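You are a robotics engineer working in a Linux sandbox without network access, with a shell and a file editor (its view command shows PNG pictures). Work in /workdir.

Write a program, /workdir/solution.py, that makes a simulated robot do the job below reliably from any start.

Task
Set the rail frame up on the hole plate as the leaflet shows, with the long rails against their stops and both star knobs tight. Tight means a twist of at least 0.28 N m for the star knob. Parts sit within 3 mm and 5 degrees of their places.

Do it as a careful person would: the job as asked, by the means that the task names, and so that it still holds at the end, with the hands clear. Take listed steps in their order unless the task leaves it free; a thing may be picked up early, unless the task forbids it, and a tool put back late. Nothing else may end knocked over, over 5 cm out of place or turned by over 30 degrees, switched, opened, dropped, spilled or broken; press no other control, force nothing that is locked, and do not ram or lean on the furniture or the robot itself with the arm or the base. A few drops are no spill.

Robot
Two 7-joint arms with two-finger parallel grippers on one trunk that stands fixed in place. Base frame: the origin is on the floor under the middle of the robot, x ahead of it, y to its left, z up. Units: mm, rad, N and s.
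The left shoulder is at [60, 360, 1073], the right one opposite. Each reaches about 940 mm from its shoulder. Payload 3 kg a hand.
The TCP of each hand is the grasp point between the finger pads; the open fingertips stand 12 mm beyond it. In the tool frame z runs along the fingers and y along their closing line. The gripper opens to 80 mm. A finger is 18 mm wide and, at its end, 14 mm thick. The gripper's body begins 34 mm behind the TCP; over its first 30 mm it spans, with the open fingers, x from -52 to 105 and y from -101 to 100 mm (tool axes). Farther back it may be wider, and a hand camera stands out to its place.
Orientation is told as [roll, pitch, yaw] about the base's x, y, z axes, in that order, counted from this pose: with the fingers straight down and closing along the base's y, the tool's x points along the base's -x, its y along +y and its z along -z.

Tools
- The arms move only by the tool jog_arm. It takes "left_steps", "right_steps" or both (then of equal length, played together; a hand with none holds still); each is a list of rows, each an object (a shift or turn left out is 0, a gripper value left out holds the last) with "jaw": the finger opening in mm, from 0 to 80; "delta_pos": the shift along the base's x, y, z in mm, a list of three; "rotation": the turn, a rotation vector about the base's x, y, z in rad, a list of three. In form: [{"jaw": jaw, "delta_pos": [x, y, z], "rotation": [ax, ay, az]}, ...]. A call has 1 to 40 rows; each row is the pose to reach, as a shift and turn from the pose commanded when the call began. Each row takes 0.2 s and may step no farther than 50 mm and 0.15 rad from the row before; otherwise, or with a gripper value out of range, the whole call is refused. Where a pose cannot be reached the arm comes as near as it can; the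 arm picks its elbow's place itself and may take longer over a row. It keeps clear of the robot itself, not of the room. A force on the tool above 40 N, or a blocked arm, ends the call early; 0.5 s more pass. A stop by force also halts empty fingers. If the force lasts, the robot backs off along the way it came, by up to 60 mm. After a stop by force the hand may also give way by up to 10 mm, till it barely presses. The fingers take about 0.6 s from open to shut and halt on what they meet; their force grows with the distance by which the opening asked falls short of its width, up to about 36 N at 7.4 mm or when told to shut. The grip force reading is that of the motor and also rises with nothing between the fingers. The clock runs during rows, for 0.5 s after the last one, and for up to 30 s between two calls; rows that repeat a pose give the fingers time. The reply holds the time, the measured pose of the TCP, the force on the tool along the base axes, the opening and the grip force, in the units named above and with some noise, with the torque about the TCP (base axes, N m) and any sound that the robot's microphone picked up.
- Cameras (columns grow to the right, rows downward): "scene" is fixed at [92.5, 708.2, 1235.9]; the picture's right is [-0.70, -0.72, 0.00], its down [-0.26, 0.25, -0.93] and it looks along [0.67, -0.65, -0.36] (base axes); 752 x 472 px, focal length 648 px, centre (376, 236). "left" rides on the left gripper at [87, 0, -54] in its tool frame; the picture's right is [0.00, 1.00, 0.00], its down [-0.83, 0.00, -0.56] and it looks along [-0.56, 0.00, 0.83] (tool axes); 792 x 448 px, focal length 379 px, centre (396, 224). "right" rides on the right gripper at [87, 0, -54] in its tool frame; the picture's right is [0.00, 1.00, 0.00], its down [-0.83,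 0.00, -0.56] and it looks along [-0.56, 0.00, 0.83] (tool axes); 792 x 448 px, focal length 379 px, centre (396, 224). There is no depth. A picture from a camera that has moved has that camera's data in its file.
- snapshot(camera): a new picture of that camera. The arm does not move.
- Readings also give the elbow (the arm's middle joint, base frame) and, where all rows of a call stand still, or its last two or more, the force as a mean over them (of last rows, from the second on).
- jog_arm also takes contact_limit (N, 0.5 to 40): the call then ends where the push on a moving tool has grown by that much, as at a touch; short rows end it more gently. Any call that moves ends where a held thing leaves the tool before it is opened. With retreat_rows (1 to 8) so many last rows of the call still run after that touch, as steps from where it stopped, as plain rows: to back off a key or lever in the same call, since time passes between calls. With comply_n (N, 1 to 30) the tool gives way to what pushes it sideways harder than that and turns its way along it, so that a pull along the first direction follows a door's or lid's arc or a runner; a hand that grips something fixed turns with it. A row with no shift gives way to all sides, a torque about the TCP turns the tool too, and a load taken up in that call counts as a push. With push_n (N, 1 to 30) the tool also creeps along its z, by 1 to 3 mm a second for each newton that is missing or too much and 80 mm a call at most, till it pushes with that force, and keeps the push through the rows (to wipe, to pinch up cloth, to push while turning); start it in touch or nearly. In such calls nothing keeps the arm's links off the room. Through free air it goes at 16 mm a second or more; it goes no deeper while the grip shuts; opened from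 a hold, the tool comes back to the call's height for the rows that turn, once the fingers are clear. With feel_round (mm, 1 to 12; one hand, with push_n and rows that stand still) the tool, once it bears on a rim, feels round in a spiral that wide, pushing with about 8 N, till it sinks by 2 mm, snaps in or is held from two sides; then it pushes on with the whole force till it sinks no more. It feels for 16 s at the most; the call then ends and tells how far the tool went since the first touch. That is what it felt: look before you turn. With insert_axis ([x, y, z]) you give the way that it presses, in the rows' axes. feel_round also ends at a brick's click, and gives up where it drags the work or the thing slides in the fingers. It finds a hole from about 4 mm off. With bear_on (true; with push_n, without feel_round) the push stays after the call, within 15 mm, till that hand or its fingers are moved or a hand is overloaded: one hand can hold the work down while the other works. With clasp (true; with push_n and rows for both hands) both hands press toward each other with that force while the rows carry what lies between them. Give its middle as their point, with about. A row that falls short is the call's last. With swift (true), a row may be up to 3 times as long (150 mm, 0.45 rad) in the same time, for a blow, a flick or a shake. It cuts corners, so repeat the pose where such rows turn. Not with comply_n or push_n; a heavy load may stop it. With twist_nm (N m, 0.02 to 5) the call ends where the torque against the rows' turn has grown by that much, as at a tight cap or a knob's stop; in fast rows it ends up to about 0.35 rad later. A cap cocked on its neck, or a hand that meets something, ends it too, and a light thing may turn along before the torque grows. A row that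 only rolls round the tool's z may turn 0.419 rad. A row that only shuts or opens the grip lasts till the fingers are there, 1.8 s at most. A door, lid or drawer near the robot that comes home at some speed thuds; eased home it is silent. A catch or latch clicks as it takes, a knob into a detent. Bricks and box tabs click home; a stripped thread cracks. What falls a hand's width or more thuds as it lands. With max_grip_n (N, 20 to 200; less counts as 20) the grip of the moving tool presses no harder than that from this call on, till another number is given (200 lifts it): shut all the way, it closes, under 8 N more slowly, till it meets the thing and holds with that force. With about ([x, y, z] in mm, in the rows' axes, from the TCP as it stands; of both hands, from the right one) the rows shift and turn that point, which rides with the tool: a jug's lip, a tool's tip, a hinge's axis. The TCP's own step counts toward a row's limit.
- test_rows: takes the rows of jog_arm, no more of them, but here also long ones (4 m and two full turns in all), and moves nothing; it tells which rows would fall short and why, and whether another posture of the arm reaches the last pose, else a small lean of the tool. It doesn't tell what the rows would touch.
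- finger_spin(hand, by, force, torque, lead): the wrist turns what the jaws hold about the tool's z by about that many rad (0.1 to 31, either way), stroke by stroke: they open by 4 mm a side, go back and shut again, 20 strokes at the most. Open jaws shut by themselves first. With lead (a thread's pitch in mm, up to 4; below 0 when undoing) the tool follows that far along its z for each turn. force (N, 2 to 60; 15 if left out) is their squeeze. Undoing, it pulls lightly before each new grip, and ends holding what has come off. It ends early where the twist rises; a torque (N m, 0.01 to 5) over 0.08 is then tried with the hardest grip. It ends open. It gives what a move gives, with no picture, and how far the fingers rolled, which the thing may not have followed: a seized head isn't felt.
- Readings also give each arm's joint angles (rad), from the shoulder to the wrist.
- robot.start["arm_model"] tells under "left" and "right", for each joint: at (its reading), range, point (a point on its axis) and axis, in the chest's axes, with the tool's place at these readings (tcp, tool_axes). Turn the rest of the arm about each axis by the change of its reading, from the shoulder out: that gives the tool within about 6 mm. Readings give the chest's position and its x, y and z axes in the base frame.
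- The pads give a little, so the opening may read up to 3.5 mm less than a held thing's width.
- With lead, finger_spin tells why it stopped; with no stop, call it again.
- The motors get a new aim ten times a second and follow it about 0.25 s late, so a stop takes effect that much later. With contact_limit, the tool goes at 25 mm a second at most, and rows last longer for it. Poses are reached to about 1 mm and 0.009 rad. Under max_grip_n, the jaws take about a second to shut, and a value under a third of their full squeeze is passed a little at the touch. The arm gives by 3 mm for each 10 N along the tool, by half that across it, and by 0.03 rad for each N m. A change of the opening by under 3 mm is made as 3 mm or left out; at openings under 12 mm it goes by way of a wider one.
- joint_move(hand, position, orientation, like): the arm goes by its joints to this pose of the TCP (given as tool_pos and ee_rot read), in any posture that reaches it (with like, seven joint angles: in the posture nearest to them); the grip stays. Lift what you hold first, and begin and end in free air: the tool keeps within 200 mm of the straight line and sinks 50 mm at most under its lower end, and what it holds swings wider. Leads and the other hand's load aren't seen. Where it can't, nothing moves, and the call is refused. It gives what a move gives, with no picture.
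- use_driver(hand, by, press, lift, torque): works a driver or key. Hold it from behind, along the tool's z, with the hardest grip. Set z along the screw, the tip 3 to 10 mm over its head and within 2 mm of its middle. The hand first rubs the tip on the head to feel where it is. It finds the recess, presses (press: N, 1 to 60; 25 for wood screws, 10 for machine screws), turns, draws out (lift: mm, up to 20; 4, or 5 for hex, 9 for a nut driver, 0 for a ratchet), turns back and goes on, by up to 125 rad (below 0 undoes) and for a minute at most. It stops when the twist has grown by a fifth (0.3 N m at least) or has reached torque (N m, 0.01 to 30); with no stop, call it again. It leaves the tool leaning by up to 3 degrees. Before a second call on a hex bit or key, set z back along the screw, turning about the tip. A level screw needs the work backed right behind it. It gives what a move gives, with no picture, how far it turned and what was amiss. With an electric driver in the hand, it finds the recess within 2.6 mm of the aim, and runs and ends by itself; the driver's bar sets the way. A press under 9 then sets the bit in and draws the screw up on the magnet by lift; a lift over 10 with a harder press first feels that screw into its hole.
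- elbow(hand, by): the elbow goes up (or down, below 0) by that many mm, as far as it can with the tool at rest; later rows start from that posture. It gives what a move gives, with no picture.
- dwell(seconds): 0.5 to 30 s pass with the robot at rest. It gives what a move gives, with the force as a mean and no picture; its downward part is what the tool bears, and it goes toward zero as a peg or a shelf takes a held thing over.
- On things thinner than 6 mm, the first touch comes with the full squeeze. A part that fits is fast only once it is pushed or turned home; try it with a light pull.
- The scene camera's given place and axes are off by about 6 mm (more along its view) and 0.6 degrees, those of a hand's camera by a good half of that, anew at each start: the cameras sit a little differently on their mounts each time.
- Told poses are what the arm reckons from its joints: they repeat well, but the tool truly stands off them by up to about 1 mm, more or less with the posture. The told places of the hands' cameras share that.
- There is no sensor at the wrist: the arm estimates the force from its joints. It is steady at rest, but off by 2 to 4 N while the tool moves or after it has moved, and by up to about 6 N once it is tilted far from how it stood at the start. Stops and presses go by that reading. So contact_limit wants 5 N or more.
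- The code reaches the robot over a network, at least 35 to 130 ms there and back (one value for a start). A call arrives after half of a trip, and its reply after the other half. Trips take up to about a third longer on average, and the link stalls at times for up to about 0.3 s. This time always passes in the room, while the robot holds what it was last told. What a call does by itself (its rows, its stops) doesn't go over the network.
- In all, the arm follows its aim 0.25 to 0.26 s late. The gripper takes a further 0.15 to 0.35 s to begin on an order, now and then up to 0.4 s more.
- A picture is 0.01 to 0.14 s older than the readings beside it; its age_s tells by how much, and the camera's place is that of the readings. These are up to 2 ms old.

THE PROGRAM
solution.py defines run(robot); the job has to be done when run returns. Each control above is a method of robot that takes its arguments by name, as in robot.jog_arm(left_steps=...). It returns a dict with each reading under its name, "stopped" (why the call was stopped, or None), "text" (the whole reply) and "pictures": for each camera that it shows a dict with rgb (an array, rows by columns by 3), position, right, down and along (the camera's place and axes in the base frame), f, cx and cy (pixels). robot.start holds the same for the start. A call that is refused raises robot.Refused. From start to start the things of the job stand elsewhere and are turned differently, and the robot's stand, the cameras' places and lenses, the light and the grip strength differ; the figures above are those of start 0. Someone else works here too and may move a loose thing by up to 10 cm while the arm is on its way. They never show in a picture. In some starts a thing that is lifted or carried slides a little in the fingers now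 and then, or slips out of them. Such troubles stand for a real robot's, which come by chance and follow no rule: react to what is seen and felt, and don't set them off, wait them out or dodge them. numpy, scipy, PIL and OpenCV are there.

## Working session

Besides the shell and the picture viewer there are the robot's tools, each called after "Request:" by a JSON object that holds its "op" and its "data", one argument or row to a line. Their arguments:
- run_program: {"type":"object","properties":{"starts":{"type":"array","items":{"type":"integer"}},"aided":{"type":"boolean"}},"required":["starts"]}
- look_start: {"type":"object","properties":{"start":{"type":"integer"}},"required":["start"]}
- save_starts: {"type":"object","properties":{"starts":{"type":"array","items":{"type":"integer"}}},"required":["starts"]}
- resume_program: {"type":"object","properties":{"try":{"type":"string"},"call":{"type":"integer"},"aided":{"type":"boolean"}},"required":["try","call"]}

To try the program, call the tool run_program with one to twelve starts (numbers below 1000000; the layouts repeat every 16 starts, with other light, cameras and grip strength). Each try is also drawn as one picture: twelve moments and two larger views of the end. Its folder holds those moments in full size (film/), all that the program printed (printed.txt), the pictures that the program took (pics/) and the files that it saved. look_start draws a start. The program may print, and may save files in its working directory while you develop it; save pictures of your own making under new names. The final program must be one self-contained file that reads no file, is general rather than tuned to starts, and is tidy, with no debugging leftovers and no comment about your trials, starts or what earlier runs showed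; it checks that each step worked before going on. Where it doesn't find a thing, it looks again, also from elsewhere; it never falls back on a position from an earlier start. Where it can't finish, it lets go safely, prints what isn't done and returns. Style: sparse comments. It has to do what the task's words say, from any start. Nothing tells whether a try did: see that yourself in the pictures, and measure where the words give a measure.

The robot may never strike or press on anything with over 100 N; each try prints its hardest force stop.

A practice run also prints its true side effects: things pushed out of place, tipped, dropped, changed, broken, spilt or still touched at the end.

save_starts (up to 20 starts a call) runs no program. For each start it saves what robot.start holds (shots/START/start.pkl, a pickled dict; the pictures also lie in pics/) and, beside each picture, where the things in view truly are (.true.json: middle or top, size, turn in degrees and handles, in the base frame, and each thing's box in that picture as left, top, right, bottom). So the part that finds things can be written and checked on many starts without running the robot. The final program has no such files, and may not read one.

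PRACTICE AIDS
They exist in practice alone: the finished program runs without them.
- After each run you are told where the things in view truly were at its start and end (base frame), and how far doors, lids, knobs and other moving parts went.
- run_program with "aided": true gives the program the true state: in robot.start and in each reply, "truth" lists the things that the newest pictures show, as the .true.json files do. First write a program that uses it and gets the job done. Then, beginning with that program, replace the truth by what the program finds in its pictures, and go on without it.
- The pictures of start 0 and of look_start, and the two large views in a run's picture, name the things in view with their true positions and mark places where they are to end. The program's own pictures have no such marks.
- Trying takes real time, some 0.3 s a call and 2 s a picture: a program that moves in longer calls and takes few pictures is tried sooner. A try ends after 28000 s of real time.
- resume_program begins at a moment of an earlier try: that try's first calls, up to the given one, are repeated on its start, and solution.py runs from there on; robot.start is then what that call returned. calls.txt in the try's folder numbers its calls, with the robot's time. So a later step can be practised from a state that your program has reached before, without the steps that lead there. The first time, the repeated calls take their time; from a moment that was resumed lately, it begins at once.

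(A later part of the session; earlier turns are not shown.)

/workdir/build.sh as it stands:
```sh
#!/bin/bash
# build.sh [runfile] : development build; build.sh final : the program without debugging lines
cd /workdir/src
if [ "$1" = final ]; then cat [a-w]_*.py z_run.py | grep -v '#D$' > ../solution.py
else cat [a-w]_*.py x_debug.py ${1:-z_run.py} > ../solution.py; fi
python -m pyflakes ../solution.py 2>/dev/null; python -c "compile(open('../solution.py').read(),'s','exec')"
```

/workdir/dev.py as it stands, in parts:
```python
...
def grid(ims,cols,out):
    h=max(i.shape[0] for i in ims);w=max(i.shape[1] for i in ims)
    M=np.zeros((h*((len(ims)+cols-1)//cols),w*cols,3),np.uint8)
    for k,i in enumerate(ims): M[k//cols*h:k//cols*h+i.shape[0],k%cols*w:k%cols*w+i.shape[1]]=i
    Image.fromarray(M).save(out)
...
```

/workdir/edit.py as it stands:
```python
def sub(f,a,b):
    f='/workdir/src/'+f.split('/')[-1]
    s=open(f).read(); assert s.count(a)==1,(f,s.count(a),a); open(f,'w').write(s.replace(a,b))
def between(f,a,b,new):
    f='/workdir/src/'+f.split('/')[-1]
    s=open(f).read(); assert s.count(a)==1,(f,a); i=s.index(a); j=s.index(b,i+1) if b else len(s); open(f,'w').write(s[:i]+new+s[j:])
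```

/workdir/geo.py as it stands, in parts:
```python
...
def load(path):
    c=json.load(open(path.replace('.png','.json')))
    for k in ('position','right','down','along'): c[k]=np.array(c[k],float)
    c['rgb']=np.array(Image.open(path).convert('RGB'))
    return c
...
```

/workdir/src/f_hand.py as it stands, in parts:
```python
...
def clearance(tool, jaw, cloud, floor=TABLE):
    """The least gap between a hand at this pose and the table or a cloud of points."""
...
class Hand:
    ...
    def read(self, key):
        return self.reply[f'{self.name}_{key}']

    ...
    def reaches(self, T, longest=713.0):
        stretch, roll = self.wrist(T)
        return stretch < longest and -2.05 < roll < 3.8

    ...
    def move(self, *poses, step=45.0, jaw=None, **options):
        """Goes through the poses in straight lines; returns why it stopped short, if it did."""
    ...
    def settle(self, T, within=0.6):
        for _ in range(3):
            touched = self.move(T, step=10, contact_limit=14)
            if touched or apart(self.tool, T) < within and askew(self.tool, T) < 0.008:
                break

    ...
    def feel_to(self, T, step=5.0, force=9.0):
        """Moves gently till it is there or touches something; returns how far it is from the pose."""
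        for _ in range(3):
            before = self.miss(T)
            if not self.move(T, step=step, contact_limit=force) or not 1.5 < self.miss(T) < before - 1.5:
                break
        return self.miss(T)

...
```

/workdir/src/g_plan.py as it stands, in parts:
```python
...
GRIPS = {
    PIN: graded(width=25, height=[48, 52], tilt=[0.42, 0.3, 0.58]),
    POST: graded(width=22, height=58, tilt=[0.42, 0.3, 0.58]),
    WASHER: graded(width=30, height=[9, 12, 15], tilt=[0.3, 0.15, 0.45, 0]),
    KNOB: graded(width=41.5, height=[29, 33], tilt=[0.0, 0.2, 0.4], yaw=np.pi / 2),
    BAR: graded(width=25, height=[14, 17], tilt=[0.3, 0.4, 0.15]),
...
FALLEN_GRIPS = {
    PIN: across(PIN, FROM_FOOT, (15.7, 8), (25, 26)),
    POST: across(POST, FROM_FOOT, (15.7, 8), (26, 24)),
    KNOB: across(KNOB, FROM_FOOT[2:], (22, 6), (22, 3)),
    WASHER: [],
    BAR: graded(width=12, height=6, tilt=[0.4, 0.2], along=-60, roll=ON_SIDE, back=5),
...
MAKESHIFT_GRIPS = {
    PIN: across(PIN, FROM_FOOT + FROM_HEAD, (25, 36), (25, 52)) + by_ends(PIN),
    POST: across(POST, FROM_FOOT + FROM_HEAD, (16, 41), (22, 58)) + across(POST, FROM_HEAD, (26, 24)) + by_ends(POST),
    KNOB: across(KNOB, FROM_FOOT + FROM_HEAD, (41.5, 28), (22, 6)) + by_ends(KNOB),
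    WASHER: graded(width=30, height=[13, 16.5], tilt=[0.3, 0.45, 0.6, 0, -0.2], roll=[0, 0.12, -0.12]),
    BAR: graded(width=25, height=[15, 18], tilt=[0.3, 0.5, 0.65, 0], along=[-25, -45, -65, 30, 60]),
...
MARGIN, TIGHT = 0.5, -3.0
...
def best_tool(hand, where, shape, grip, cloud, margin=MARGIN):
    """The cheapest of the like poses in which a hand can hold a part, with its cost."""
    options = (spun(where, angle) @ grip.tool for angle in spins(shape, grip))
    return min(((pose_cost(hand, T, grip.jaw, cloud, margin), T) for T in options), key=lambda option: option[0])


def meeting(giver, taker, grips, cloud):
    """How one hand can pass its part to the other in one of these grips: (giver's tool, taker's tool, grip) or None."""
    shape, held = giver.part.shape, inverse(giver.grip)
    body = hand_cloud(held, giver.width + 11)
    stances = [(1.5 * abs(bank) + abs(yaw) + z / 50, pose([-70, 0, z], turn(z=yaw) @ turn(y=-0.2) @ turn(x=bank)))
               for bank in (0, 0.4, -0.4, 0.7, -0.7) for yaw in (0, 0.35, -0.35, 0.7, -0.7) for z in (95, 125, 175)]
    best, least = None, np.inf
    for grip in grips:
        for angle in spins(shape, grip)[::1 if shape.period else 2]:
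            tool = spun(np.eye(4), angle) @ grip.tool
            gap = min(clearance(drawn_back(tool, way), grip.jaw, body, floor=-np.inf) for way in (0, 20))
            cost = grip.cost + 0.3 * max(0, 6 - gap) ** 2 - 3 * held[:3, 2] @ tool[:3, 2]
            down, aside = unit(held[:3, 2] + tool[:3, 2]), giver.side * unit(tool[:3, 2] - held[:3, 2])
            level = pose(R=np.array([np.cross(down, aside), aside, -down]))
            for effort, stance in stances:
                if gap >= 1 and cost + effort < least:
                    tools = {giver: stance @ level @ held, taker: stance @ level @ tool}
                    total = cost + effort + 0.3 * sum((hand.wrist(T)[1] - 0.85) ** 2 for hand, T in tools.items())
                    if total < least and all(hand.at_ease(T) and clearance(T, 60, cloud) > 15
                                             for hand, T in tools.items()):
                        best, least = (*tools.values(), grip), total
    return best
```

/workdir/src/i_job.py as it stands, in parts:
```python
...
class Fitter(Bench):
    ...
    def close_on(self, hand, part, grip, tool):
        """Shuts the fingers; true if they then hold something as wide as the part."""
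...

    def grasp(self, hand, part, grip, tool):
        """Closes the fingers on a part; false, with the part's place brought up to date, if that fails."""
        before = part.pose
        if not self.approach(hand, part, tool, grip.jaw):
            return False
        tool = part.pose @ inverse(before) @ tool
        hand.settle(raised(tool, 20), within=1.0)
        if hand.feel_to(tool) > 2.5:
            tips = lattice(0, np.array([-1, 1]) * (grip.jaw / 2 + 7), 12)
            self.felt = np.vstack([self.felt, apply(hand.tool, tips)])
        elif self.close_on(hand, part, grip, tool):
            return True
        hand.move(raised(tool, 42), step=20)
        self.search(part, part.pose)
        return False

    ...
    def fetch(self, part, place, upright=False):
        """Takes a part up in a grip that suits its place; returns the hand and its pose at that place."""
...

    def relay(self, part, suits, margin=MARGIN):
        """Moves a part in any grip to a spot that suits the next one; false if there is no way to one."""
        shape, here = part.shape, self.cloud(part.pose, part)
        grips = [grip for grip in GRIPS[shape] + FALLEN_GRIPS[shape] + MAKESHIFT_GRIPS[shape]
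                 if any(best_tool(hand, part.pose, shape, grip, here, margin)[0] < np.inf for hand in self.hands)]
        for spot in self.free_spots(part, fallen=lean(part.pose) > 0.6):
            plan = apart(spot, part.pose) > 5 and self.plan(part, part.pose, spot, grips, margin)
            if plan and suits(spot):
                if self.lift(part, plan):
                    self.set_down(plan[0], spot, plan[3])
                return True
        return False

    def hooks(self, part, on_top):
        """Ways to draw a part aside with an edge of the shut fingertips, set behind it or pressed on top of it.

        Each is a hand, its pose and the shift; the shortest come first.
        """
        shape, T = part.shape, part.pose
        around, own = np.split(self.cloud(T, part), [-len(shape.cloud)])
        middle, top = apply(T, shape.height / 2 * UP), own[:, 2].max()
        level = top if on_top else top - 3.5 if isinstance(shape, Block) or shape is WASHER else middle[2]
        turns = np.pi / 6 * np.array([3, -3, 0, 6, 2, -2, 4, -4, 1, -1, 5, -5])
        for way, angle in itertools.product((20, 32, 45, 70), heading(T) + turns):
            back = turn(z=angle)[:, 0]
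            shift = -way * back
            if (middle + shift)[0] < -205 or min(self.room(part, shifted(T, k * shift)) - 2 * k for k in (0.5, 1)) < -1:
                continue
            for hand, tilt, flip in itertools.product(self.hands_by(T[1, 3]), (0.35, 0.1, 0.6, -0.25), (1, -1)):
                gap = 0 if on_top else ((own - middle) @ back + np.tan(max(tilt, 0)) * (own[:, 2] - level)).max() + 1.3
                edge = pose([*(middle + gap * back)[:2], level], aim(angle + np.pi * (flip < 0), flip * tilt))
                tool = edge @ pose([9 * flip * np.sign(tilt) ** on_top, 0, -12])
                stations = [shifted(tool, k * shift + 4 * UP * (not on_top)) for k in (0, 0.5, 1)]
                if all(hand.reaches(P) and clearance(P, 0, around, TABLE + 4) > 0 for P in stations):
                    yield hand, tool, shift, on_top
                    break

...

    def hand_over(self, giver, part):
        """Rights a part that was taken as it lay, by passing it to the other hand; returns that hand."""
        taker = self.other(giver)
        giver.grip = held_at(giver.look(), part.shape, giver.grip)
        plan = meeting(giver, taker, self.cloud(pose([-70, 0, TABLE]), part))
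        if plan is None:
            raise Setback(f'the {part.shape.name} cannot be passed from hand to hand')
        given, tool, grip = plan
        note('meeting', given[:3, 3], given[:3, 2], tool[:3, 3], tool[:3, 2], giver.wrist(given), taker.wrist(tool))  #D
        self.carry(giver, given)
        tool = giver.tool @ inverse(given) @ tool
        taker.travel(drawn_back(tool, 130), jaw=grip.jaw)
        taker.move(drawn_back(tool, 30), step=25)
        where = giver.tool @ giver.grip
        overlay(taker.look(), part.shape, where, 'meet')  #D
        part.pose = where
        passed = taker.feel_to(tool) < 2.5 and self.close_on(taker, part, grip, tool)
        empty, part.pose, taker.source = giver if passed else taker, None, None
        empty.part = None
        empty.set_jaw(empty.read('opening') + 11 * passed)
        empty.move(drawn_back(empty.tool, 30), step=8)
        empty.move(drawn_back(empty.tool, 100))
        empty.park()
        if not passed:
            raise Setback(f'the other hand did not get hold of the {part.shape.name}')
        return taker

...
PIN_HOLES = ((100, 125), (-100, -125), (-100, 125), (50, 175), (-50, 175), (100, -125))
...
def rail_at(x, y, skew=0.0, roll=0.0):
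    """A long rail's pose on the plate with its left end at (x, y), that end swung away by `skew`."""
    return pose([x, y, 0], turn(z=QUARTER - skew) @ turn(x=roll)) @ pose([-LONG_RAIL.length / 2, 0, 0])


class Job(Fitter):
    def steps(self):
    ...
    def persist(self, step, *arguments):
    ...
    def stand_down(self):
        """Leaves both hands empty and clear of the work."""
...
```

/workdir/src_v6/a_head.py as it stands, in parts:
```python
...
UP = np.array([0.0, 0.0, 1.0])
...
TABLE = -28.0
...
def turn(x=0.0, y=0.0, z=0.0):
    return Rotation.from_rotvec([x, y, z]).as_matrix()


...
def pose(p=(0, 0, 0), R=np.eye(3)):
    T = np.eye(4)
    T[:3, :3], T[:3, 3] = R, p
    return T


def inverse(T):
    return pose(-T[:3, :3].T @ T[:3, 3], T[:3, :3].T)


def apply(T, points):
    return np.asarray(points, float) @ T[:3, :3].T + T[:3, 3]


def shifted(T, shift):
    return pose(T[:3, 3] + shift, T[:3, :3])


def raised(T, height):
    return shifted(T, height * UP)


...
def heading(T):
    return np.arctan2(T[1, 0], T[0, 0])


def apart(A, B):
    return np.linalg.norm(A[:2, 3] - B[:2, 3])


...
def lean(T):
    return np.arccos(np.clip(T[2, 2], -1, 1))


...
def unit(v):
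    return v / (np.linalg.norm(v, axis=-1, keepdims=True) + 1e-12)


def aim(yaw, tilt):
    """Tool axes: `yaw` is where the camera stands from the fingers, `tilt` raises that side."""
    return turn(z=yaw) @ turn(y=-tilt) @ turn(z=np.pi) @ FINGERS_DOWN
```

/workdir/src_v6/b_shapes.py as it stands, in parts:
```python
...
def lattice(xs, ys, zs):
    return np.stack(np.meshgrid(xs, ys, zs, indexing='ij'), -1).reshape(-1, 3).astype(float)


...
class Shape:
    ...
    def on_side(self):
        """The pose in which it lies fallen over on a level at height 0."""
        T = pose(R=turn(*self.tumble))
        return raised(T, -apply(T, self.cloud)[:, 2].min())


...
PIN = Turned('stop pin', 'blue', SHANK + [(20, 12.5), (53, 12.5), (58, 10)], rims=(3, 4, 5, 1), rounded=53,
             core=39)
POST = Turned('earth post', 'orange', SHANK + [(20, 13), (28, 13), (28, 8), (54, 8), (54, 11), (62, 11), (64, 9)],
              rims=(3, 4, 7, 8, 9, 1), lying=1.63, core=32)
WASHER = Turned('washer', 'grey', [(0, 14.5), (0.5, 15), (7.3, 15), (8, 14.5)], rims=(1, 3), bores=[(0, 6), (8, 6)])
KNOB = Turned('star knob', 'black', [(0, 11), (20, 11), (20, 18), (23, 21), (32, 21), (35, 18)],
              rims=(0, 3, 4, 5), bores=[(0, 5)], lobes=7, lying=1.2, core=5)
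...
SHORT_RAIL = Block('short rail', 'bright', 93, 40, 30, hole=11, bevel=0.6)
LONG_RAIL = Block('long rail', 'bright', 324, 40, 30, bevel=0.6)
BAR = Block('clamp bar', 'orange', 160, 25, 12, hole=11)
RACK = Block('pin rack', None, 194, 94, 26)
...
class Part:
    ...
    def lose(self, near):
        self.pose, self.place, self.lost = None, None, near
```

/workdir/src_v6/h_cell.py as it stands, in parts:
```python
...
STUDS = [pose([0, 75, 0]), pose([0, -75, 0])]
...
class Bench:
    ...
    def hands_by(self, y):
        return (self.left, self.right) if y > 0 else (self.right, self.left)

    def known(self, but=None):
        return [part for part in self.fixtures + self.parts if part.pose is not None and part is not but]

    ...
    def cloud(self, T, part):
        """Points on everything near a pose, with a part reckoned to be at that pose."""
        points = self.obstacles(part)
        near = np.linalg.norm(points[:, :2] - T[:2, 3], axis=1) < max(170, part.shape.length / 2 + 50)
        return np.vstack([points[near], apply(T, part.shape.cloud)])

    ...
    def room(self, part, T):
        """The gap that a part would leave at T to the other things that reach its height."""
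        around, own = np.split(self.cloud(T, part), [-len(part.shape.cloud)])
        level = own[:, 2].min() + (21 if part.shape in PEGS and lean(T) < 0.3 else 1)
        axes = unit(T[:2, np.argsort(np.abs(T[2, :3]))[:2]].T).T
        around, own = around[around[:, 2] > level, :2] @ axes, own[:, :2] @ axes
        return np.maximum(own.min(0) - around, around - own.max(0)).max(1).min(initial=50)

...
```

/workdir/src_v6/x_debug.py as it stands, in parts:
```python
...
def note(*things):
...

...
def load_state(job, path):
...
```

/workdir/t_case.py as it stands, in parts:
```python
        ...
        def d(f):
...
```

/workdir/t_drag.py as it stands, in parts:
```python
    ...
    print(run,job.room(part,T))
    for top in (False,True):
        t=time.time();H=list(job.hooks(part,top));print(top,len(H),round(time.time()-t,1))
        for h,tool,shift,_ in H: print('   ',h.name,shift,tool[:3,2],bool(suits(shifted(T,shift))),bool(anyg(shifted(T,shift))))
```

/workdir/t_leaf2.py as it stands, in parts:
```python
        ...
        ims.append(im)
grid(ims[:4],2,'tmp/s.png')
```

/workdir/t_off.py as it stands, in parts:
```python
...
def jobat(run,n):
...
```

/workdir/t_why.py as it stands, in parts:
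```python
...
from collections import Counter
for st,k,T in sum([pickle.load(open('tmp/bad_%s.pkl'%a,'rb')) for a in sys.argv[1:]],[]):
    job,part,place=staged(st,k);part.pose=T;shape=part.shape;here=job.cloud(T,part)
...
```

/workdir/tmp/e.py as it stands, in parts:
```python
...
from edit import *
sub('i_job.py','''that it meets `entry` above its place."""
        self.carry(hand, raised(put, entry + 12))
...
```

```bash
cd /workdir && cat > t_mc2.py <<'E'
from t_off import *
from collections import Counter
RUNS={}
for f in sorted(glob.glob('runs/02[03]_*/state_19.pkl')): RUNS[int(f[14:17])%16]=f[5:17]
TODO=[None]+[(PIN,pose([*xy,-20]),0) for xy in PIN_HOLES]+[(POST,pose([0,-175,-20]),0)]+[(SHORT_RAIL,s,0) for s in STUDS]+[(LONG_RAIL,rail_at(75.9,8,0.067),1),(LONG_RAIL,rail_at(-68.1,147.5),0),None]+[(BAR,raised(s,30),0) for s in STUDS]+[(WASHER,raised(s,42),0) for s in STUDS]+[None]+[(KNOB,raised(s,63),0) for s in STUDS]
def staged(st,k):
    job=jobat(RUNS[st],k-1);shape,place,axis=TODO[k]
    c=[p for p in job.parts if p.shape is shape and p.place is None and p.pose is not None]
    return (job,min(c,key=lambda p:p.pose[axis,3]),place) if c else None
def ground(job,part):
    g=np.full((700,700),TABLE,np.float32)
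    for o in job.known(but=part):
        c=apply(o.pose,o.shape.cloud)
        m=np.zeros((700,700),np.uint8);cv2.fillConvexPoly(m,cv2.convexHull((c[:,1::-1]/2+350).astype(np.int32)),1)
        g=np.where(m>0,np.maximum(g,c[:,2].max()),g)
    return g
def drop(job,part,place,rng,g,fallen):
    shape=part.shape
    for _ in range(3000):
        s=rng.random()**2
        xy=part.pose[:2,3]*(1-s)+s*place[:2,3]+rng.normal(size=2)*30
        rest=(shape.on_side() if rng.random()<0.5 or shape is not KNOB else pose(R=turn(y=np.pi))) if fallen else np.eye(4)
        pitch=rng.uniform(-.9,.9) if rng.random()<0.5 else 0
        T=pose([*xy,0],turn(z=rng.uniform(0,6.28) if isinstance(shape,Turned) else heading(part.pose)+rng.normal()*0.25)@turn(y=pitch))@pose(R=rest[:3,:3])@pose(-shape.height/2*UP)
        c=apply(T,shape.cloud);gap=c[:,2]-g[tuple(np.clip(c[:,:2]/2+350,0,699).astype(int).T)]
        T=raised(T,-gap.min());touch=c[gap<gap.min()+(1.2 if pitch else 2.0)]
        if c[:,0].min()<-240 or c[:,2].mean()-gap.min()>(30 if shape is not WASHER else 50): continue
        hull=cv2.convexHull(touch[:,:2].astype(np.float32))
        if cv2.pointPolygonTest(hull,(float(xy[0]),float(xy[1])),True)>(-3 if isinstance(shape,Turned) else 1) and (pitch==0 or abs(pitch)>0.2): return T
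class Done(Exception): pass
def attempt(job,part,place):
    log=[]
    def lift(part,plan):
        hand,grip,take,put=plan
        hand.part,hand.grip,hand.width=part,inverse(take)@part.pose,grip.width; return True
    def set_down(hand,spot,put): hand.part.pose=spot; hand.part=None; log.append('R')
    def hand_over(giver,part,*a): raise Done('over')
    def approach(hand,part,tool,jaw): job.tool=tool;return True
    def search(part,near):
        log.append('D' if job.pushed else 'N');job.pushed=False
        c=apply(near,part.shape.cloud);gap=c[:,2]-G[tuple(np.clip(c[:,:2]/2+350,0,699).astype(int).T)]
        part.pose=near if abs(gap.min())<5 else raised(near,-gap.min())
    G=ground(job,part);job.pushed=False
    job.lift,job.set_down,job.hand_over,job.approach,job.search=lift,set_down,hand_over,approach,search
    def play(rows,**o): job.pushed=True
    for h in job.hands:
        h.park=h.settle=h.feel_to=h.move=h.travel=lambda *a,**k:0; h.play=play
        h.reply={h.name+'_ee_rot':[0,0,0],h.name+'_tool_pos':[0,0,0]}
    try: job.fetch(part,place,upright=part.shape is KNOB); r='direct'
    except Done as e: r=str(e)
    except Setback as e: r='NONE'
    return ''.join(log)+' '+r
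if __name__=='__main__':
    kind,n,fallen=sys.argv[1],int(sys.argv[2]),int(sys.argv[3]);rng=np.random.default_rng(int(sys.argv[4]));C=Counter();t0=time.time();bad=[]
    ks=[i for i,t in enumerate(TODO) if t and t[0].name.startswith(kind)]
    while sum(C.values())<n:
        st=int(rng.choice(list(RUNS)));k=int(rng.choice(ks));S=staged(st,k)
        if not S: continue
        job,part,place=S;T=drop(job,part,place,rng,ground(job,part),fallen)
        if T is None: continue
        part.pose=T;r=attempt(job,part,place);C[r]+=1
        if 'N' in r or 'D' in r: print(st,k,r,apply(T,part.shape.height/2*UP).round(),T[:3,2].round(2),flush=True);bad.append((st,k,T,r))
    print(kind,fallen,dict(C),round(time.time()-t0));pickle.dump(bad,open('tmp/bad_%s%d.pkl'%(kind,fallen),'wb'))
E
(timeout 560 python t_mc2.py stop 100 1 1 > tmp/mc_stop.txt 2>&1 &) ; timeout 560 python t_mc2.py earth 80 1 2 > tmp/mc_earth.txt 2>&1; sleep 5; cat tmp/mc_stop.txt tmp/mc_earth.txt
```

```text
0 6 N over [ 69. -50.  13.] [ 0.45 -0.89  0.  ]
2 1 DR over [-27. 220. -15.] [-0.95  0.31  0.  ]
0 6 D over [101. 168.  13.] [-0.37  0.93  0.  ]
5 7 DR over [102. 251. -15.] [ 0.99 -0.12 -0.06]
1 7 N over [74. 87. 13.] [ 0.45 -0.89 -0.06]
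4 7  NONE [159. 148. -15.] [ 0.98 -0.2  -0.06]
11 7  NONE [115. 228. -15.] [ 0.97  0.22 -0.06]
4 7 D over [77. 52. 13.] [-0.53 -0.85 -0.06]
2 7  NONE [137. 240. -15.] [ 0.15 -0.99 -0.06]
earth 1 {' over': 53, 'R over': 21, 'DR over': 1, 'N over': 1, ' NONE': 3, 'D over': 1} 140
```

```bash
cd /workdir && sleep 100; cat tmp/mc_stop.txt; cat > t_map.py <<'E'
from t_mc2 import *
def topmap(job,part,T,extra=()):
    im=np.full((420,420,3),255,np.uint8);c0=apply(T,part.shape.height/2*UP)
    px=lambda p:np.c_[210-(p[:,1]-c0[1])*1.4,210-(p[:,0]-c0[0])*1.4].astype(np.int32)
    for o in sorted(job.known(but=part),key=lambda o:apply(o.pose,o.shape.cloud)[:,2].max()):
        c=apply(o.pose,o.shape.cloud);h=c[:,2].max()
        cv2.fillConvexPoly(im,cv2.convexHull(px(c)),(int(np.clip(190-3*h,0,255)),)*3)
    cv2.fillConvexPoly(im,cv2.convexHull(px(apply(T,part.shape.cloud))),(0,0,255))
    return im
if __name__=='__main__':
    ims=[]
    for f in sys.argv[1:]:
        for st,k,T,r in pickle.load(open('tmp/bad_%s.pkl'%f,'rb')):
            if 'NONE' in r:
                job,part,place=staged(st,k);im=topmap(job,part,T);cv2.putText(im,'%d %d %s %s'%(st,k,r,apply(T,part.shape.height/2*UP).round()),(3,14),0,0.5,(255,0,0),1);ims.append(im)
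    grid(ims,4,'tmp/s.png')
E
python t_map.py stop1 earth1
```

```text
0 6 N over [ 69. -50.  13.] [ 0.45 -0.89  0.  ]
2 1 DR over [-27. 220. -15.] [-0.95  0.31  0.  ]
0 6 D over [101. 168.  13.] [-0.37  0.93  0.  ]
stop 1 {' over': 79, 'R over': 13, 'R direct': 4, 'N over': 1, 'DR over': 1, 'D over': 1, ' direct': 1} 147
```

View /workdir/tmp/s.png

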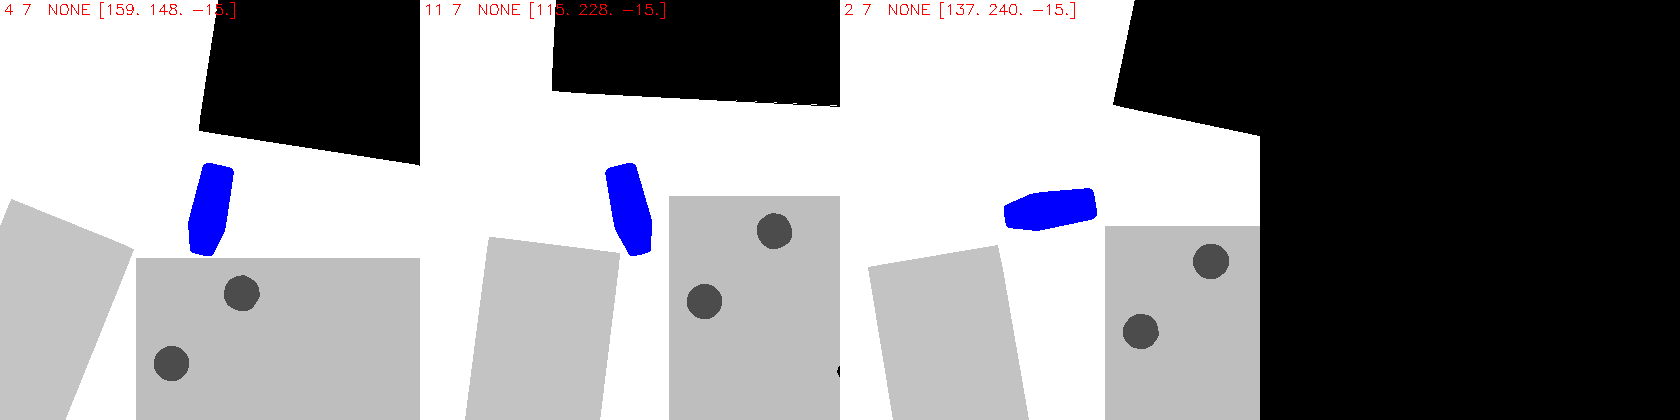

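```bash
cd /workdir && python - <<'E'
from edit import *
between('i_job.py','    def hooks(self, part, on_top):','    def hand_over(self','''    def hooks(self, part, touches):
        """Ways to draw a part aside with the shut fingertips: (hand, tool, shift, touches), the shortest first."""
        around, own = np.split(self.cloud(part.pose, part), [-len(part.shape.cloud)])
        snug = min(self.room(part, part.pose) - 0.5, 1.0)
        for way, angle in itertools.product((20, 32, 45, 70), bearing(own) + AROUND):
            shift = -way * turn(z=angle)[:, 0]
            if (own.mean(0) + shift)[0] < -205 or any(self.room(part, shifted(part.pose, k * shift)) < snug
                                                      for k in (0.5, 1)):
                continue
            for hand, tool in itertools.product(self.hands_by(own[0, 1]), touches(part.shape, own, angle)):
                stations = [shifted(tool, k * shift + 4 * UP * (touches is from_behind)) for k in (0, 0.5, 1)]
                if all(hand.reaches(P) and clearance(P, 0, around, TABLE + 4) > 0 for P in stations):
                    yield hand, tool, shift, touches
                    break

    def nudge(self, part, suits):
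        """Draws a part out to where it suits a grip, or tips a washer off its edge; false if there is no way to."""
        def leads_to(test):
            return next((hook for hook in hooks if test(shifted(before, hook[2]))), None)

        before, hooks = part.pose, [*self.hooks(part, from_behind), *self.hooks(part, from_above)]
        if not hooks:
            return False
        if part.shape is WASHER and lean(before) > 1.2:
            hand, tool, shift, touches = max(hooks, key=lambda hook: abs(unit(hook[2]) @ before[:3, 2]).round(1))
        else:
            hand, tool, shift, touches = (leads_to(suits) or leads_to(lambda T: self.any_grips(part, T))
                                          or min(hooks, key=lambda hook: hook[2][0]))
        note('nudge', part.shape.name, shift, tool[:3, 2], touches.__name__)  #D
        if self.approach(hand, part, tool, jaw=0):
            tool = part.pose @ inverse(before) @ tool
            hand.settle(raised(tool, 10 + 10 * isinstance(part.shape, Turned)))
            hand.feel_to(tool, step=2, force=6)
            if touches is from_above:
                hand.play([{}] * 3, push_n=7)
                hand.move(shifted(hand.tool, shift), step=3, push_n=7)
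            else:
                hand.feel_to(shifted(hand.tool, shift), step=4, force=12)
            hand.move(raised(hand.tool, 30), step=10)
            self.search(part, shifted(before, shift))
        return True

''')
sub('i_job.py','''    def relay(self, part, suits, margin=MARGIN):
        """Moves a part in any grip to a spot that suits the next one; false if there is no way to one."""
        shape, here = part.shape, self.cloud(part.pose, part)
        grips = [grip for grip in GRIPS[shape] + FALLEN_GRIPS[shape] + MAKESHIFT_GRIPS[shape]
                 if any(best_tool(hand, part.pose, shape, grip, here, margin)[0] < np.inf for hand in self.hands)]
''','''    def any_grips(self, part, T, margin=MARGIN):
        """All the grips in which one of the hands could take a part that lay at T."""
        shape, here = part.shape, self.cloud(T, part)
        return [grip for grip in GRIPS[shape] + FALLEN_GRIPS[shape] + MAKESHIFT_GRIPS[shape]
                if any(best_tool(hand, T, shape, grip, here, margin)[0] < np.inf for hand in self.hands)]

    def relay(self, part, suits, margin=MARGIN):
        """Moves a part in any grip to a spot that suits the next one; false if there is no way to one."""
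        grips = self.any_grips(part, part.pose, margin)
''')
sub('g_plan.py','''def meeting(giver''','''AROUND = np.pi / 6 * np.array([0, 6, 3, -3, 1, -1, 5, -5, 2, -2, 4, -4])


def bearing(points):
    """The direction across which a cloud is longest, seen from above."""
    x, y = np.linalg.eigh(np.cov(points[:, :2].T))[1][:, 0]
    return np.arctan2(y, x)


def from_behind(shape, cloud, angle):
    """The tool's poses with an edge of the shut fingertips beside a part, on the side that `angle` points to."""
    middle, back = (cloud.min(0) + cloud.max(0)) / 2, turn(z=angle)[:, 0]
    level = cloud[:, 2].max() - 3.5 if isinstance(shape, Block) or shape is WASHER else middle[2]
    for tilt, flip in itertools.product((0.35, 0.1, 0.6, -0.25), (1, -1)):
        gap = ((cloud - middle) @ back + np.tan(max(tilt, 0)) * (cloud[:, 2] - level)).max() + 1.3
        edge = pose([*(middle + gap * back)[:2], level], aim(angle + np.pi * (flip < 0), flip * tilt))
        yield edge @ pose([9 * flip, 0, -12])


def from_above(shape, cloud, angle):
    """The tool's poses with an edge of the shut fingertips on top of a part."""
    top = cloud[cloud[:, 2] > cloud[:, 2].max() - 1].mean(0)
    for tilt, yaw in itertools.product((0.1, 0.35, 0.6), angle + AROUND):
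        yield pose(top, aim(yaw, tilt)) @ pose([9, 0, -12])


def meeting(giver''')
E
python - <<'E'
import re
s=open('/workdir/t_mc2.py').read()
s=s.replace("""and (pitch==0 or abs(pitch)>0.2): return T""","""and (pitch==0 or abs(pitch)>0.2):
            if pitch==0:
                a=rng.uniform(0,6.28)
                for _ in range(int(rng.uniform(0,50))):
                    P=shifted(T,[np.cos(a),np.sin(a),0]);c=apply(P,shape.cloud);gap=c[:,2]-g[tuple(np.clip(c[:,:2]/2+350,0,699).astype(int).T)]
                    if gap.min()<-3 or (gap<2).sum()<0.7*len(touch) or c[:,0].min()<-240: break
                    T=P
            return T""")
open('/workdir/t_mc2.py','w').write(s)
E
sed -i 's/for top in (False,True):/for top in (from_behind,from_above):/; s/print(top,len(H)/print(top.__name__,len(H)/' t_drag.py; python t_drag.py
```

```text
024_start246 0.7065819893260752
from_behind 0 0.3
from_above 10 0.9
    left [20. -0. -0.] [-0.   -0.56 -0.83] False True
    right [-0. 20.  0.] [ 0.17 -0.3  -0.94] False True
    right [17.32 10.    0.  ] [ 0.17 -0.3  -0.94] False True
    right [-10.    17.32   0.  ] [ 0.   -0.34 -0.94] False False
    right [10.   17.32  0.  ] [ 0.17 -0.3  -0.94] False True
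    right [-0. 32.  0.] [ 0.17 -0.3  -0.94] False True
    right [27.71 16.    0.  ] [ 0.17 -0.3  -0.94] True True
    right [16.   27.71  0.  ] [ 0.17 -0.3  -0.94] True True
    left [38.97 22.5   0.  ] [ 0.17 -0.3  -0.94] False True
    right [22.5  38.97  0.  ] [ 0.17 -0.3  -0.94] True True
024_start249 1.6221174125811189
from_behind 0 0.3
from_above 11 1.0
    right [20. -0. -0.] [ 0.    0.34 -0.94] False True
    left [ -0. -20.  -0.] [ 0.05 -0.09 -1.  ] False True
    right [ 17.32 -10.    -0.  ] [ 0.    0.34 -0.94] False True
    left [-10.   -17.32  -0.  ] [ 0.05 -0.09 -1.  ] False False
    left [ 10.   -17.32  -0.  ] [ 0.05 -0.09 -1.  ] False False
    right [32. -0. -0.] [ 0.    0.56 -0.83] False False
    left [ -0. -32.  -0.] [ 0.05 -0.09 -1.  ] False True
    right [ 27.71 -16.    -0.  ] [ 0.    0.34 -0.94] False True
    right [ 16.   -27.71  -0.  ] [ 0.    0.34 -0.94] True True
    left [ -0. -45.  -0.] [ 0.05 -0.09 -1.  ] False True
    right [ 22.5  -38.97  -0.  ] [ 0.    0.34 -0.94] True True
024_start247 -2.783218031573682
from_behind 0 0.2
from_above 12 0.3
    left [ -6.02 -19.07  -0.  ] [ 0.03  0.1  -1.  ] False False
    left [19.07 -6.02 -0.  ] [-0.03 -0.1  -1.  ] False False
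    left [-14.75 -13.51  -0.  ] [ 0.07  0.07 -1.  ] False False
    left [  4.32 -19.53  -0.  ] [-0.02  0.1  -1.  ] False False
    left [19.53  4.32  0.  ] [-0.1  -0.02 -1.  ] False False
    left [ 13.51 -14.75  -0.  ] [-0.07  0.07 -1.  ] False False
    left [30.51 -9.64 -0.  ] [-0.03 -0.1  -1.  ] False False
    left [-23.6  -21.61  -0.  ] [ 0.07  0.07 -1.  ] False False
    left [-31.24  -6.91  -0.  ] [ 0.1   0.02 -1.  ] False False
    left [ 42.91 -13.55  -0.  ] [-0.03 -0.1  -1.  ] False False
    left [43.94  9.72  0.  ] [ 0.02 -0.1  -1.  ] False False
    left [-68.35 -15.12  -0.  ] [ 0.1   0.02 -1.  ] False False
```

```bash
cd /workdir && cat > mkres.sh <<'E'
#!/bin/bash
# mkres.sh run state hand x y : resume harness; the part stored nearest (x, y) was dropped under that hand
cat > src/y_k.py <<F


def run(robot):
    job = Job(robot)
    load_state(job, '/workdir/runs/$1/state_%02d.pkl' % $2)
    robot.start.update({'left_joint angles': [-0.01, -0.159, 0.01, 2.306, 0.002, 0.995, -0.002], 'right_joint angles': [0.342, -0.098, 0.093, 2.323, 0.01, 0.916, 0.428]})
    for h in job.hands: h.reply = dict(h.reply)
    robot.start.update(left_tool_pos=[546.6, 359.9, 1051.0], left_ee_rot=[0, 0, 0], right_tool_pos=[508.2, -151.7, 1020.1], right_ee_rot=[0, 0, 0])
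    name, *step = job.steps()[$2 + 1]
    part = min((p for p in job.parts if p.pose is not None and p.place is None and p.shape is not RACK), key=lambda p: apart(p.pose, pose([$4, $5, 0])))
    part.lose(job.$3.tool)
    note('STEP', name, part.shape.name)
    try:
        job.persist(*step)
        print(name, 'done')
    except Trouble as e:
        print(name, 'FAILED', e)
    job.stand_down()
F
./build.sh y_k.py
E
chmod +x mkres.sh; ./mkres.sh 024_start246 14 right -93 -403
```

```text
(no output)
```

Request:
{"op": "resume_program", "data": {
  "try": "024_start246",
  "call": 460,
  "aided": true
}}

```text
start 246: the program ran to its end; ended at 1866 s after 360 calls; force stops 0; side effects: none; picture: runs/027_start246/film.png
truly, at the start (base frame, mm): stop pin middle [735.0, 298.0, 775.0], turned -106.0 degrees; stop pin middle [722.0, 250.0, 775.0], turned -106.0 degrees; stop pin middle [783.0, 285.0, 775.0], turned -106.0 degrees; stop pin middle [770.0, 236.0, 775.0], turned -106.0 degrees; stop pin middle [831.0, 271.0, 775.0], turned -106.0 degrees; stop pin middle [818.0, 223.0, 775.0], turned -106.0 degrees; earth post middle [866.0, 210.0, 778.0], turned -106.0 degrees; long frame rail middle [604.0, 155.0, 755.0], turned -88.0 degrees; short frame rail middle [681.0, -282.0, 755.0], turned 23.0 degrees; clamp bar middle [832.0, -427.0, 756.0], turned -23.0 degrees; thrust washer middle [708.0, -373.0, 754.0], turned -113.0 degrees; long frame rail middle [577.0, -215.0, 755.0], turned -92.0 degrees; short frame rail middle [843.0, -297.0, 755.0], turned 3.0 degrees; clamp bar middle [811.0, -477.0, 756.0], turned -23.0 degrees; thrust washer middle [686.0, -424.0, 754.0], turned -113.0 degrees; star knob middle [611.0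, 375.0, 757.0], turned -110.0 degrees
truly, at the end (base frame, mm): stop pin middle [680.0, -145.0, 777.0], turned -136.0 degrees; stop pin middle [880.0, 105.0, 777.0], turned -145.0 degrees; stop pin middle [830.0, 155.0, 777.0], turned -115.0 degrees; stop pin middle [680.0, 105.0, 777.0], turned -145.0 degrees; stop pin middle [880.0, -145.0, 777.0], turned -142.0 degrees; stop pin middle [730.0, 155.0, 777.0], turned -133.0 degrees; earth post middle [780.0, -195.0, 780.0], turned -151.0 degrees; long frame rail middle [712.0, -20.0, 783.0], turned -90.0 degrees; short frame rail middle [779.0, 55.0, 783.0], turned 1.0 degrees; clamp bar middle [781.0, -95.0, 804.0], turned -180.0 degrees; thrust washer middle [709.0, -373.0, 754.0], turned -112.0 degrees; long frame rail middle [848.0, -20.0, 783.0], turned 90.0 degrees; short frame rail middle [781.0, -96.0, 783.0], turned -1.0 degrees; clamp bar middle [780.0, 55.0, 804.0], turned 0.0 degrees; thrust washer middle [768.0, -54.0, 782.0], turned -62.0 degrees; star knob middle [611.0, 375.0, 757.0], turned -110.0 degrees
left washer FAILED the washer was not found
```

```bash
cd /workdir && grep -v '^     o' runs/027_start246/log.txt | sed "s/TEXT .* joints allow a turn about the tool's z of: \[[^]]*\]//; s/stopped in row \([0-9]*\) ([a-z]* hand): the force on the tool changed.*/TOUCH\1/; s/{'contact_limit': \([0-9.]*\)}/c\1/; s/  */ /g; s/np.float64//g" | grep -v '^ | TOUCH' | cut -c1-170 | head -70
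```

```text
STEP left washer washer
 821.1 r jog 2 [-21.89 -39.61 135.14] F [0.0, 0.2, -1.3] jaw 38.3 0.0 
 822.6 r jog 5 [-52.69 -39.53 189.34] F [1.3, -0.5, -1.4] jaw 79.9 0.0 
 825.2 r jog 3 [-50.55 -99.46 135.03] F [-0.9, -0.6, -1.2] jaw 79.9 0.0 
 827.0 r jog 5 [-50.79 20.93 134.85] F [0.5, 0.5, 0.2] jaw 79.9 0.0 
examine washer [-20.86 -39.32 2.25] -> [-21.25 -39.2 0.71] axis [0. 0. 1.] [(0.73), (0.32)] [True, True, True] False True
nudge washer [14.23 14.06 0. ] [ 0.09 -0.33 -0.94] from_above
 859.2 r jog 16 [-20.31 -43.07 64.99] F [-0.6, 3.6, -0.3] jaw 0.0 25.9 
refind washer [-21.35 -39.54 0.68] [-0.1 -0.34 -0.02] 0.52 True
 861.0 r jog 4 c14 [-20.4 -44.01 42.36] F [0.2, 2.1, 1.9] jaw 0.0 26.2 
 862.5 r jog 11 c6 [-20. -43.91 40.46] F [-0.3, -0.4, 1.7] jaw 0.0 26.6 TOUCH5
 863.8 r jog 10 c6 [-20.1 -43.91 40.36] F [0.6, 0.4, 2.4] jaw 0.0 26.7 TOUCH3
 864.9 r jog 3 {'push_n': 7} [-20.1 -44.11 39.96] F [-0.7, 1.9, 5.6] jaw 0.0 26.5 
 867.0 r jog 8 {'push_n': 7} [ -4.88 -34.75 27.66] F [-1.2, 1.3, 1.2] jaw 0.0 26.3 
 868.6 r jog 5 [ -4.58 -34.75 57.26] F [-0.1, 0.4, -1.2] jaw 0.0 26.1 
 869.7 r jog 3 [ -4.98 -34.65 135.76] F [-0.8, 1.4, -1.9] jaw 0.0 26.2 
 873.1 r jog 14 [-37.05 -24.87 190.16] F [-0.4, 0.9, -1.0] jaw 79.5 0.1 
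 875.9 r jog 5 [-51.61 -98.58 133.82] F [0.5, 1.7, -0.9] jaw 79.5 0.1 
 877.5 r jog 5 [-51.29 20.69 135.16] F [0.4, 0.4, 0.1] jaw 79.5 0.0 
examine washer [-21.85 -39.05 -0.59] -> [-21.3 -39.07 -0.26] axis [0. 0. 1.] [(0.69), (0.37)] [True, True, True] False True
nudge washer [27.72 15.99 0. ] [ 0.17 -0.3 -0.94] from_above
 904.2 r jog 14 [-19.84 -42.79 63.7 ] F [-0.6, 0.5, 1.5] jaw 0.0 25.3 
refind washer [-21.29 -38.93 -0.21] [0.01 0.14 0.05] 0.57 True
 906.0 r jog 4 c14 [-18.96 -42.15 42.68] F [-2.2, 0.8, 0.3] jaw 0.0 25.1 
 907.3 r jog 12 c6 [-18.76 -42.35 40.88] F [-1.0, 0.5, 2.4] jaw 0.0 25.0 TOUCH4
 908.5 r jog 11 c6 [-18.86 -42.35 40.88] F [-0.7, 1.8, 1.2] jaw 0.0 24.9 TOUCH3
 909.7 r jog 3 {'push_n': 7} [-18.96 -42.55 40.18] F [-4.6, 1.1, 5.6] jaw 0.0 26.0 
 912.6 r jog 12 {'push_n': 7} [ 12.66 -32.53 20.68] F [-2.4, 1.9, 0.1] jaw 0.0 24.7 
 914.2 r jog 5 [ 12.66 -32.53 51.98] F [-1.5, 1.1, -0.7] jaw 0.0 25.1 
 915.3 r jog 3 [ 12.46 -32.13 134.38] F [-1.9, 1.7, -1.0] jaw 0.0 25.1 
 918.3 r jog 12 [-23.92 -23.44 190.28] F [-0.2, 0.2, -1.3] jaw 79.9 0.0 
 921.0 r jog 5 [-51.26 -99.5 134.39] F [0.2, 0.7, -0.5] jaw 79.9 0.0 
 923.4 r jog 5 [-51.28 20.75 134.98] F [-0.2, -0.4, -2.0] jaw 79.9 0.1 
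examine washer [-21.6 -39.24 0.05] -> [-21.22 -39.15 -0.05] axis [0. 0. 1.] [(0.66), (0.32)] [True, True, True] False True
 928.0 r jog 5 [-48.08 -96.22 135.4 ] F [0.6, 0.0, -1.5] jaw 79.9 0.1 
 929.8 r jog 5 [-48.63 22.46 134.99] F [1.5, 0.1, -1.1] jaw 79.9 0.1 
examine washer [-18.62 -37.63 29.54] -> [-22.04 -39.47 -0.15] axis [0.1 0.07 0.99] [(0.62), (0.23)] [True, True, True] False True
 933.2 r jog 3 [-79.4 -0.64 189.68] F [1.2, 0.6, -0.4] jaw 79.9 0.1 
 936.0 r jog 5 [ 39.08 0.42 189.12] F [-1.5, 1.3, 0.3] jaw 79.9 0.1 
 939.2 r jog 7 [ -80.03 -150.36 190.93] F [0.3, 0.8, -2.3] jaw 79.9 0.0 
refind washer [ -71.26 -352.02 -17.9 ] [0.49 1.03 0.03] 0.53 True
 941.9 r jog 5 [ 40.41 -150.1 189.7 ] F [0.5, 1.7, -1.7] jaw 79.9 0.1 
nudge washer [25.33 19.55 0. ] [ 0.21 -0.27 -0.94] from_above
 962.4 r jog 13 [-18.53 -42.04 64.25] F [-1.9, 0.3, -0.3] jaw 0.0 25.2 
refind washer [-21.57 -39.3 0.02] [-0.35 -0.15 0.07] 0.54 True
 964.2 r jog 4 c14 [-18.95 -42.84 41.92] F [-0.6, 0.5, 1.6] jaw 0.0 25.4 
 965.6 r jog 11 c6 [-18.75 -43.14 41.32] F [-0.2, 0.1, 2.4] jaw 0.0 25.4 TOUCH4
 966.7 r jog 3 {'push_n': 7} [-18.65 -43.34 40.82] F [-3.9, -0.7, 6.6] jaw 0.0 25.7 
 969.6 r jog 12 {'push_n': 7} [ 11.18 -29.31 20.12] F [-0.7, 1.5, 0.9] jaw 0.0 25.4 
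 971.2 r jog 5 [ 11.08 -29.21 50.02] F [-1.0, 1.8, -0.2] jaw 0.0 25.5 
 972.3 r jog 3 [ 10.88 -29.31 135.42] F [0.2, 2.2, -1.0] jaw 0.0 25.5 
 975.1 r jog 11 [-25.49 -19.52 190.22] F [1.4, 1.0, -1.5] jaw 79.5 0.0 
 977.7 r jog 5 [-51.96 -99.62 134.85] F [1.1, 1.0, -2.1] jaw 79.5 0.1 
 980.1 r jog 5 [-51.58 19.82 135.15] F [0.2, 2.2, -2.6] jaw 79.5 0.0 
examine washer [-21.83 -39.49 -0.17] -> [-21.41 -39.16 -0.13] axis [0. 0. 1.] [(0.64), (0.3)] [True, True, True] False True
 984.5 r jog 5 [-62.32 -99.29 134.8 ] F [-0.8, 0.1, -0.1] jaw 79.5 0.1 
 986.3 r jog 5 [-61.67 19.3 134.42] F [-0.3, 0.0, -1.4] jaw 79.5 0.0 
examine washer [-31.96 -40.48 0.24] -> [-31.67 -40.2 4.9 ] axis [0.27 0.09 0.96] [(0.29), (0.23)] [True, True, True] False True
 990.0 r jog 5 [-48.48 -96.68 135.6 ] F [-0.8, 1.4, -1.8] jaw 79.5 0.1 
 991.6 r jog 5 [-49.58 22.68 134.93] F [0.0, 0.7, 0.0] jaw 79.5 0.1 
examine washer [-19.12 -37.12 29.87] -> [-21.79 -39.96 1.4 ] axis [0.1 0.15 0.98] [(0.59), (0.24)] [True, True, True] False True
 994.6 r jog 3 [-79.86 0.15 189.59] F [1.0, 1.0, -0.9] jaw 79.5 0.0 
 997.5 r jog 5 [ 40.16 -0.41 190.02] F [-1.1, -1.7, -1.2] jaw 79.5 0.0 
 1000.6 r jog 7 [ -79.94 -150.34 190.41] F [0.8, 1.0, 0.1] jaw 79.5 0.0 
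refind washer [ -71.33 -351.97 -17.88] [-0.07 0.06 0.02] 0.59 True
 1003.5 r jog 5 [-31.31 -94.87 134.87] F [-0.7, 0.8, 0.2] jaw 79.5 0.1 
 1005.9 r jog 5 [-31.01 23.4 135.12] F [-0.4, 1.6, -1.8] jaw 79.5 0.1 
examine washer [ -1.1 -35.72 0.24] -> [ -1.82 -28.94 -12.82] axis [-0.84 0.54 -0. ] [(0.22), (0.26)] [True, True, True] True True
 1010.0 r jog 7 [ 40.11 -150.26 190.54] F [-0.1, 0.8, -2.1] jaw 79.5 0.0 
 1013.5 r jog 9 [-200.47 -0.09 189.87] F [0.5, -0.3, -2.3] jaw 79.5 0.1 
```

```bash
cd /workdir && python - <<'E'
from edit import *
sub('i_job.py','''                if all(hand.reaches(P) and clearance(P, 0, around, TABLE + 4) > 0 for P in stations):
''','''                if all(hand.reaches(P) and clearance(raised(P, up), 0, around, TABLE + 4) > 0.5
                       for P in stations for up in (0, 20)):
''')
sub('i_job.py','''        if hand.feel_to(tool) > 2.5:
            tips = lattice(0, np.array([-1, 1]) * (grip.jaw / 2 + 7), 12)
            self.felt = np.vstack([self.felt, apply(hand.tool, tips)])
        elif self.close_on(hand, part, grip, tool):
''','''        if self.gets_down(hand, tool, 2.5) and self.close_on(hand, part, grip, tool):
''')
sub('i_job.py','''    def grasp(self, hand, part, grip, tool):''','''    def gets_down(self, hand, tool, slack, **gently):
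        """Lowers the fingers to a pose; if something stops them short of it, that spot is kept in mind."""
        if hand.feel_to(tool, **gently) < slack:
            return True
        tips = lattice(0, np.array([-1, 1]) * (hand.read('opening') / 2 + 7), 12)
        self.felt = np.vstack([self.felt, apply(hand.tool, tips)])
        return False

    def grasp(self, hand, part, grip, tool):''')
sub('i_job.py','''            hand.feel_to(tool, step=2, force=6)
            if touches is from_above:
                hand.play([{}] * 3, push_n=7)
                hand.move(shifted(hand.tool, shift), step=3, push_n=7)
            else:
''','''            down = self.gets_down(hand, tool, 8, step=2, force=6)
            if down and touches is from_above:
                hand.play([{}] * 3, push_n=7)
                hand.move(shifted(hand.tool, shift), step=3, push_n=7)
            elif down:
''')
E
python t_drag.py; ./mkres.sh 024_start246 14 right -93 -403
```

```text
024_start246 0.7065819893260752
from_behind 0 0.2
from_above 10 0.9
    left [20. -0. -0.] [-0.   -0.56 -0.83] False True
    right [-0. 20.  0.] [ 0.17 -0.3  -0.94] False True
    right [17.32 10.    0.  ] [ 0.17 -0.3  -0.94] False True
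    right [-10.    17.32   0.  ] [ 0.   -0.34 -0.94] False False
    right [10.   17.32  0.  ] [ 0.17 -0.3  -0.94] False True
    right [-0. 32.  0.] [ 0.17 -0.3  -0.94] False True
    right [27.71 16.    0.  ] [ 0.17 -0.3  -0.94] True True
    right [16.   27.71  0.  ] [ 0.17 -0.3  -0.94] True True
    left [38.97 22.5   0.  ] [ 0.17 -0.3  -0.94] False True
    left [22.5  38.97  0.  ] [ 0.   -0.34 -0.94] True True
024_start249 1.6221174125811189
from_behind 0 0.2
from_above 11 0.9
    right [20. -0. -0.] [ 0.    0.34 -0.94] False True
    left [ -0. -20.  -0.] [ 0.05 -0.09 -1.  ] False True
    right [ 17.32 -10.    -0.  ] [ 0.    0.34 -0.94] False True
    left [-10.   -17.32  -0.  ] [ 0.05 -0.09 -1.  ] False False
    left [ 10.   -17.32  -0.  ] [ 0.05 -0.09 -1.  ] False False
    right [32. -0. -0.] [ 0.    0.56 -0.83] False False
    left [ -0. -32.  -0.] [ 0.05 -0.09 -1.  ] False True
    right [ 27.71 -16.    -0.  ] [ 0.    0.34 -0.94] False True
    right [ 16.   -27.71  -0.  ] [ 0.    0.34 -0.94] True True
    left [ -0. -45.  -0.] [ 0.05 -0.09 -1.  ] False True
    right [ 22.5  -38.97  -0.  ] [ 0.    0.34 -0.94] True True
024_start247 -2.783218031573682
from_behind 0 0.1
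from_above 12 0.3
    left [ -6.02 -19.07  -0.  ] [-0.02  0.1  -1.  ] False False
    left [19.07 -6.02 -0.  ] [-0.03 -0.1  -1.  ] False False
    left [-14.75 -13.51  -0.  ] [ 0.07  0.07 -1.  ] False False
    left [  4.32 -19.53  -0.  ] [-0.02  0.1  -1.  ] False False
    left [19.53  4.32  0.  ] [ 0.1   0.02 -1.  ] False False
    left [ 13.51 -14.75  -0.  ] [-0.07  0.07 -1.  ] False False
    left [30.51 -9.64 -0.  ] [-0.03 -0.1  -1.  ] False False
    left [-23.6  -21.61  -0.  ] [ 0.07  0.07 -1.  ] False False
    left [-31.24  -6.91  -0.  ] [ 0.1   0.02 -1.  ] False False
    left [ 42.91 -13.55  -0.  ] [-0.03 -0.1  -1.  ] False False
    left [43.94  9.72  0.  ] [ 0.02 -0.1  -1.  ] False False
    left [-68.35 -15.12  -0.  ] [ 0.1   0.02 -1.  ] False False
```

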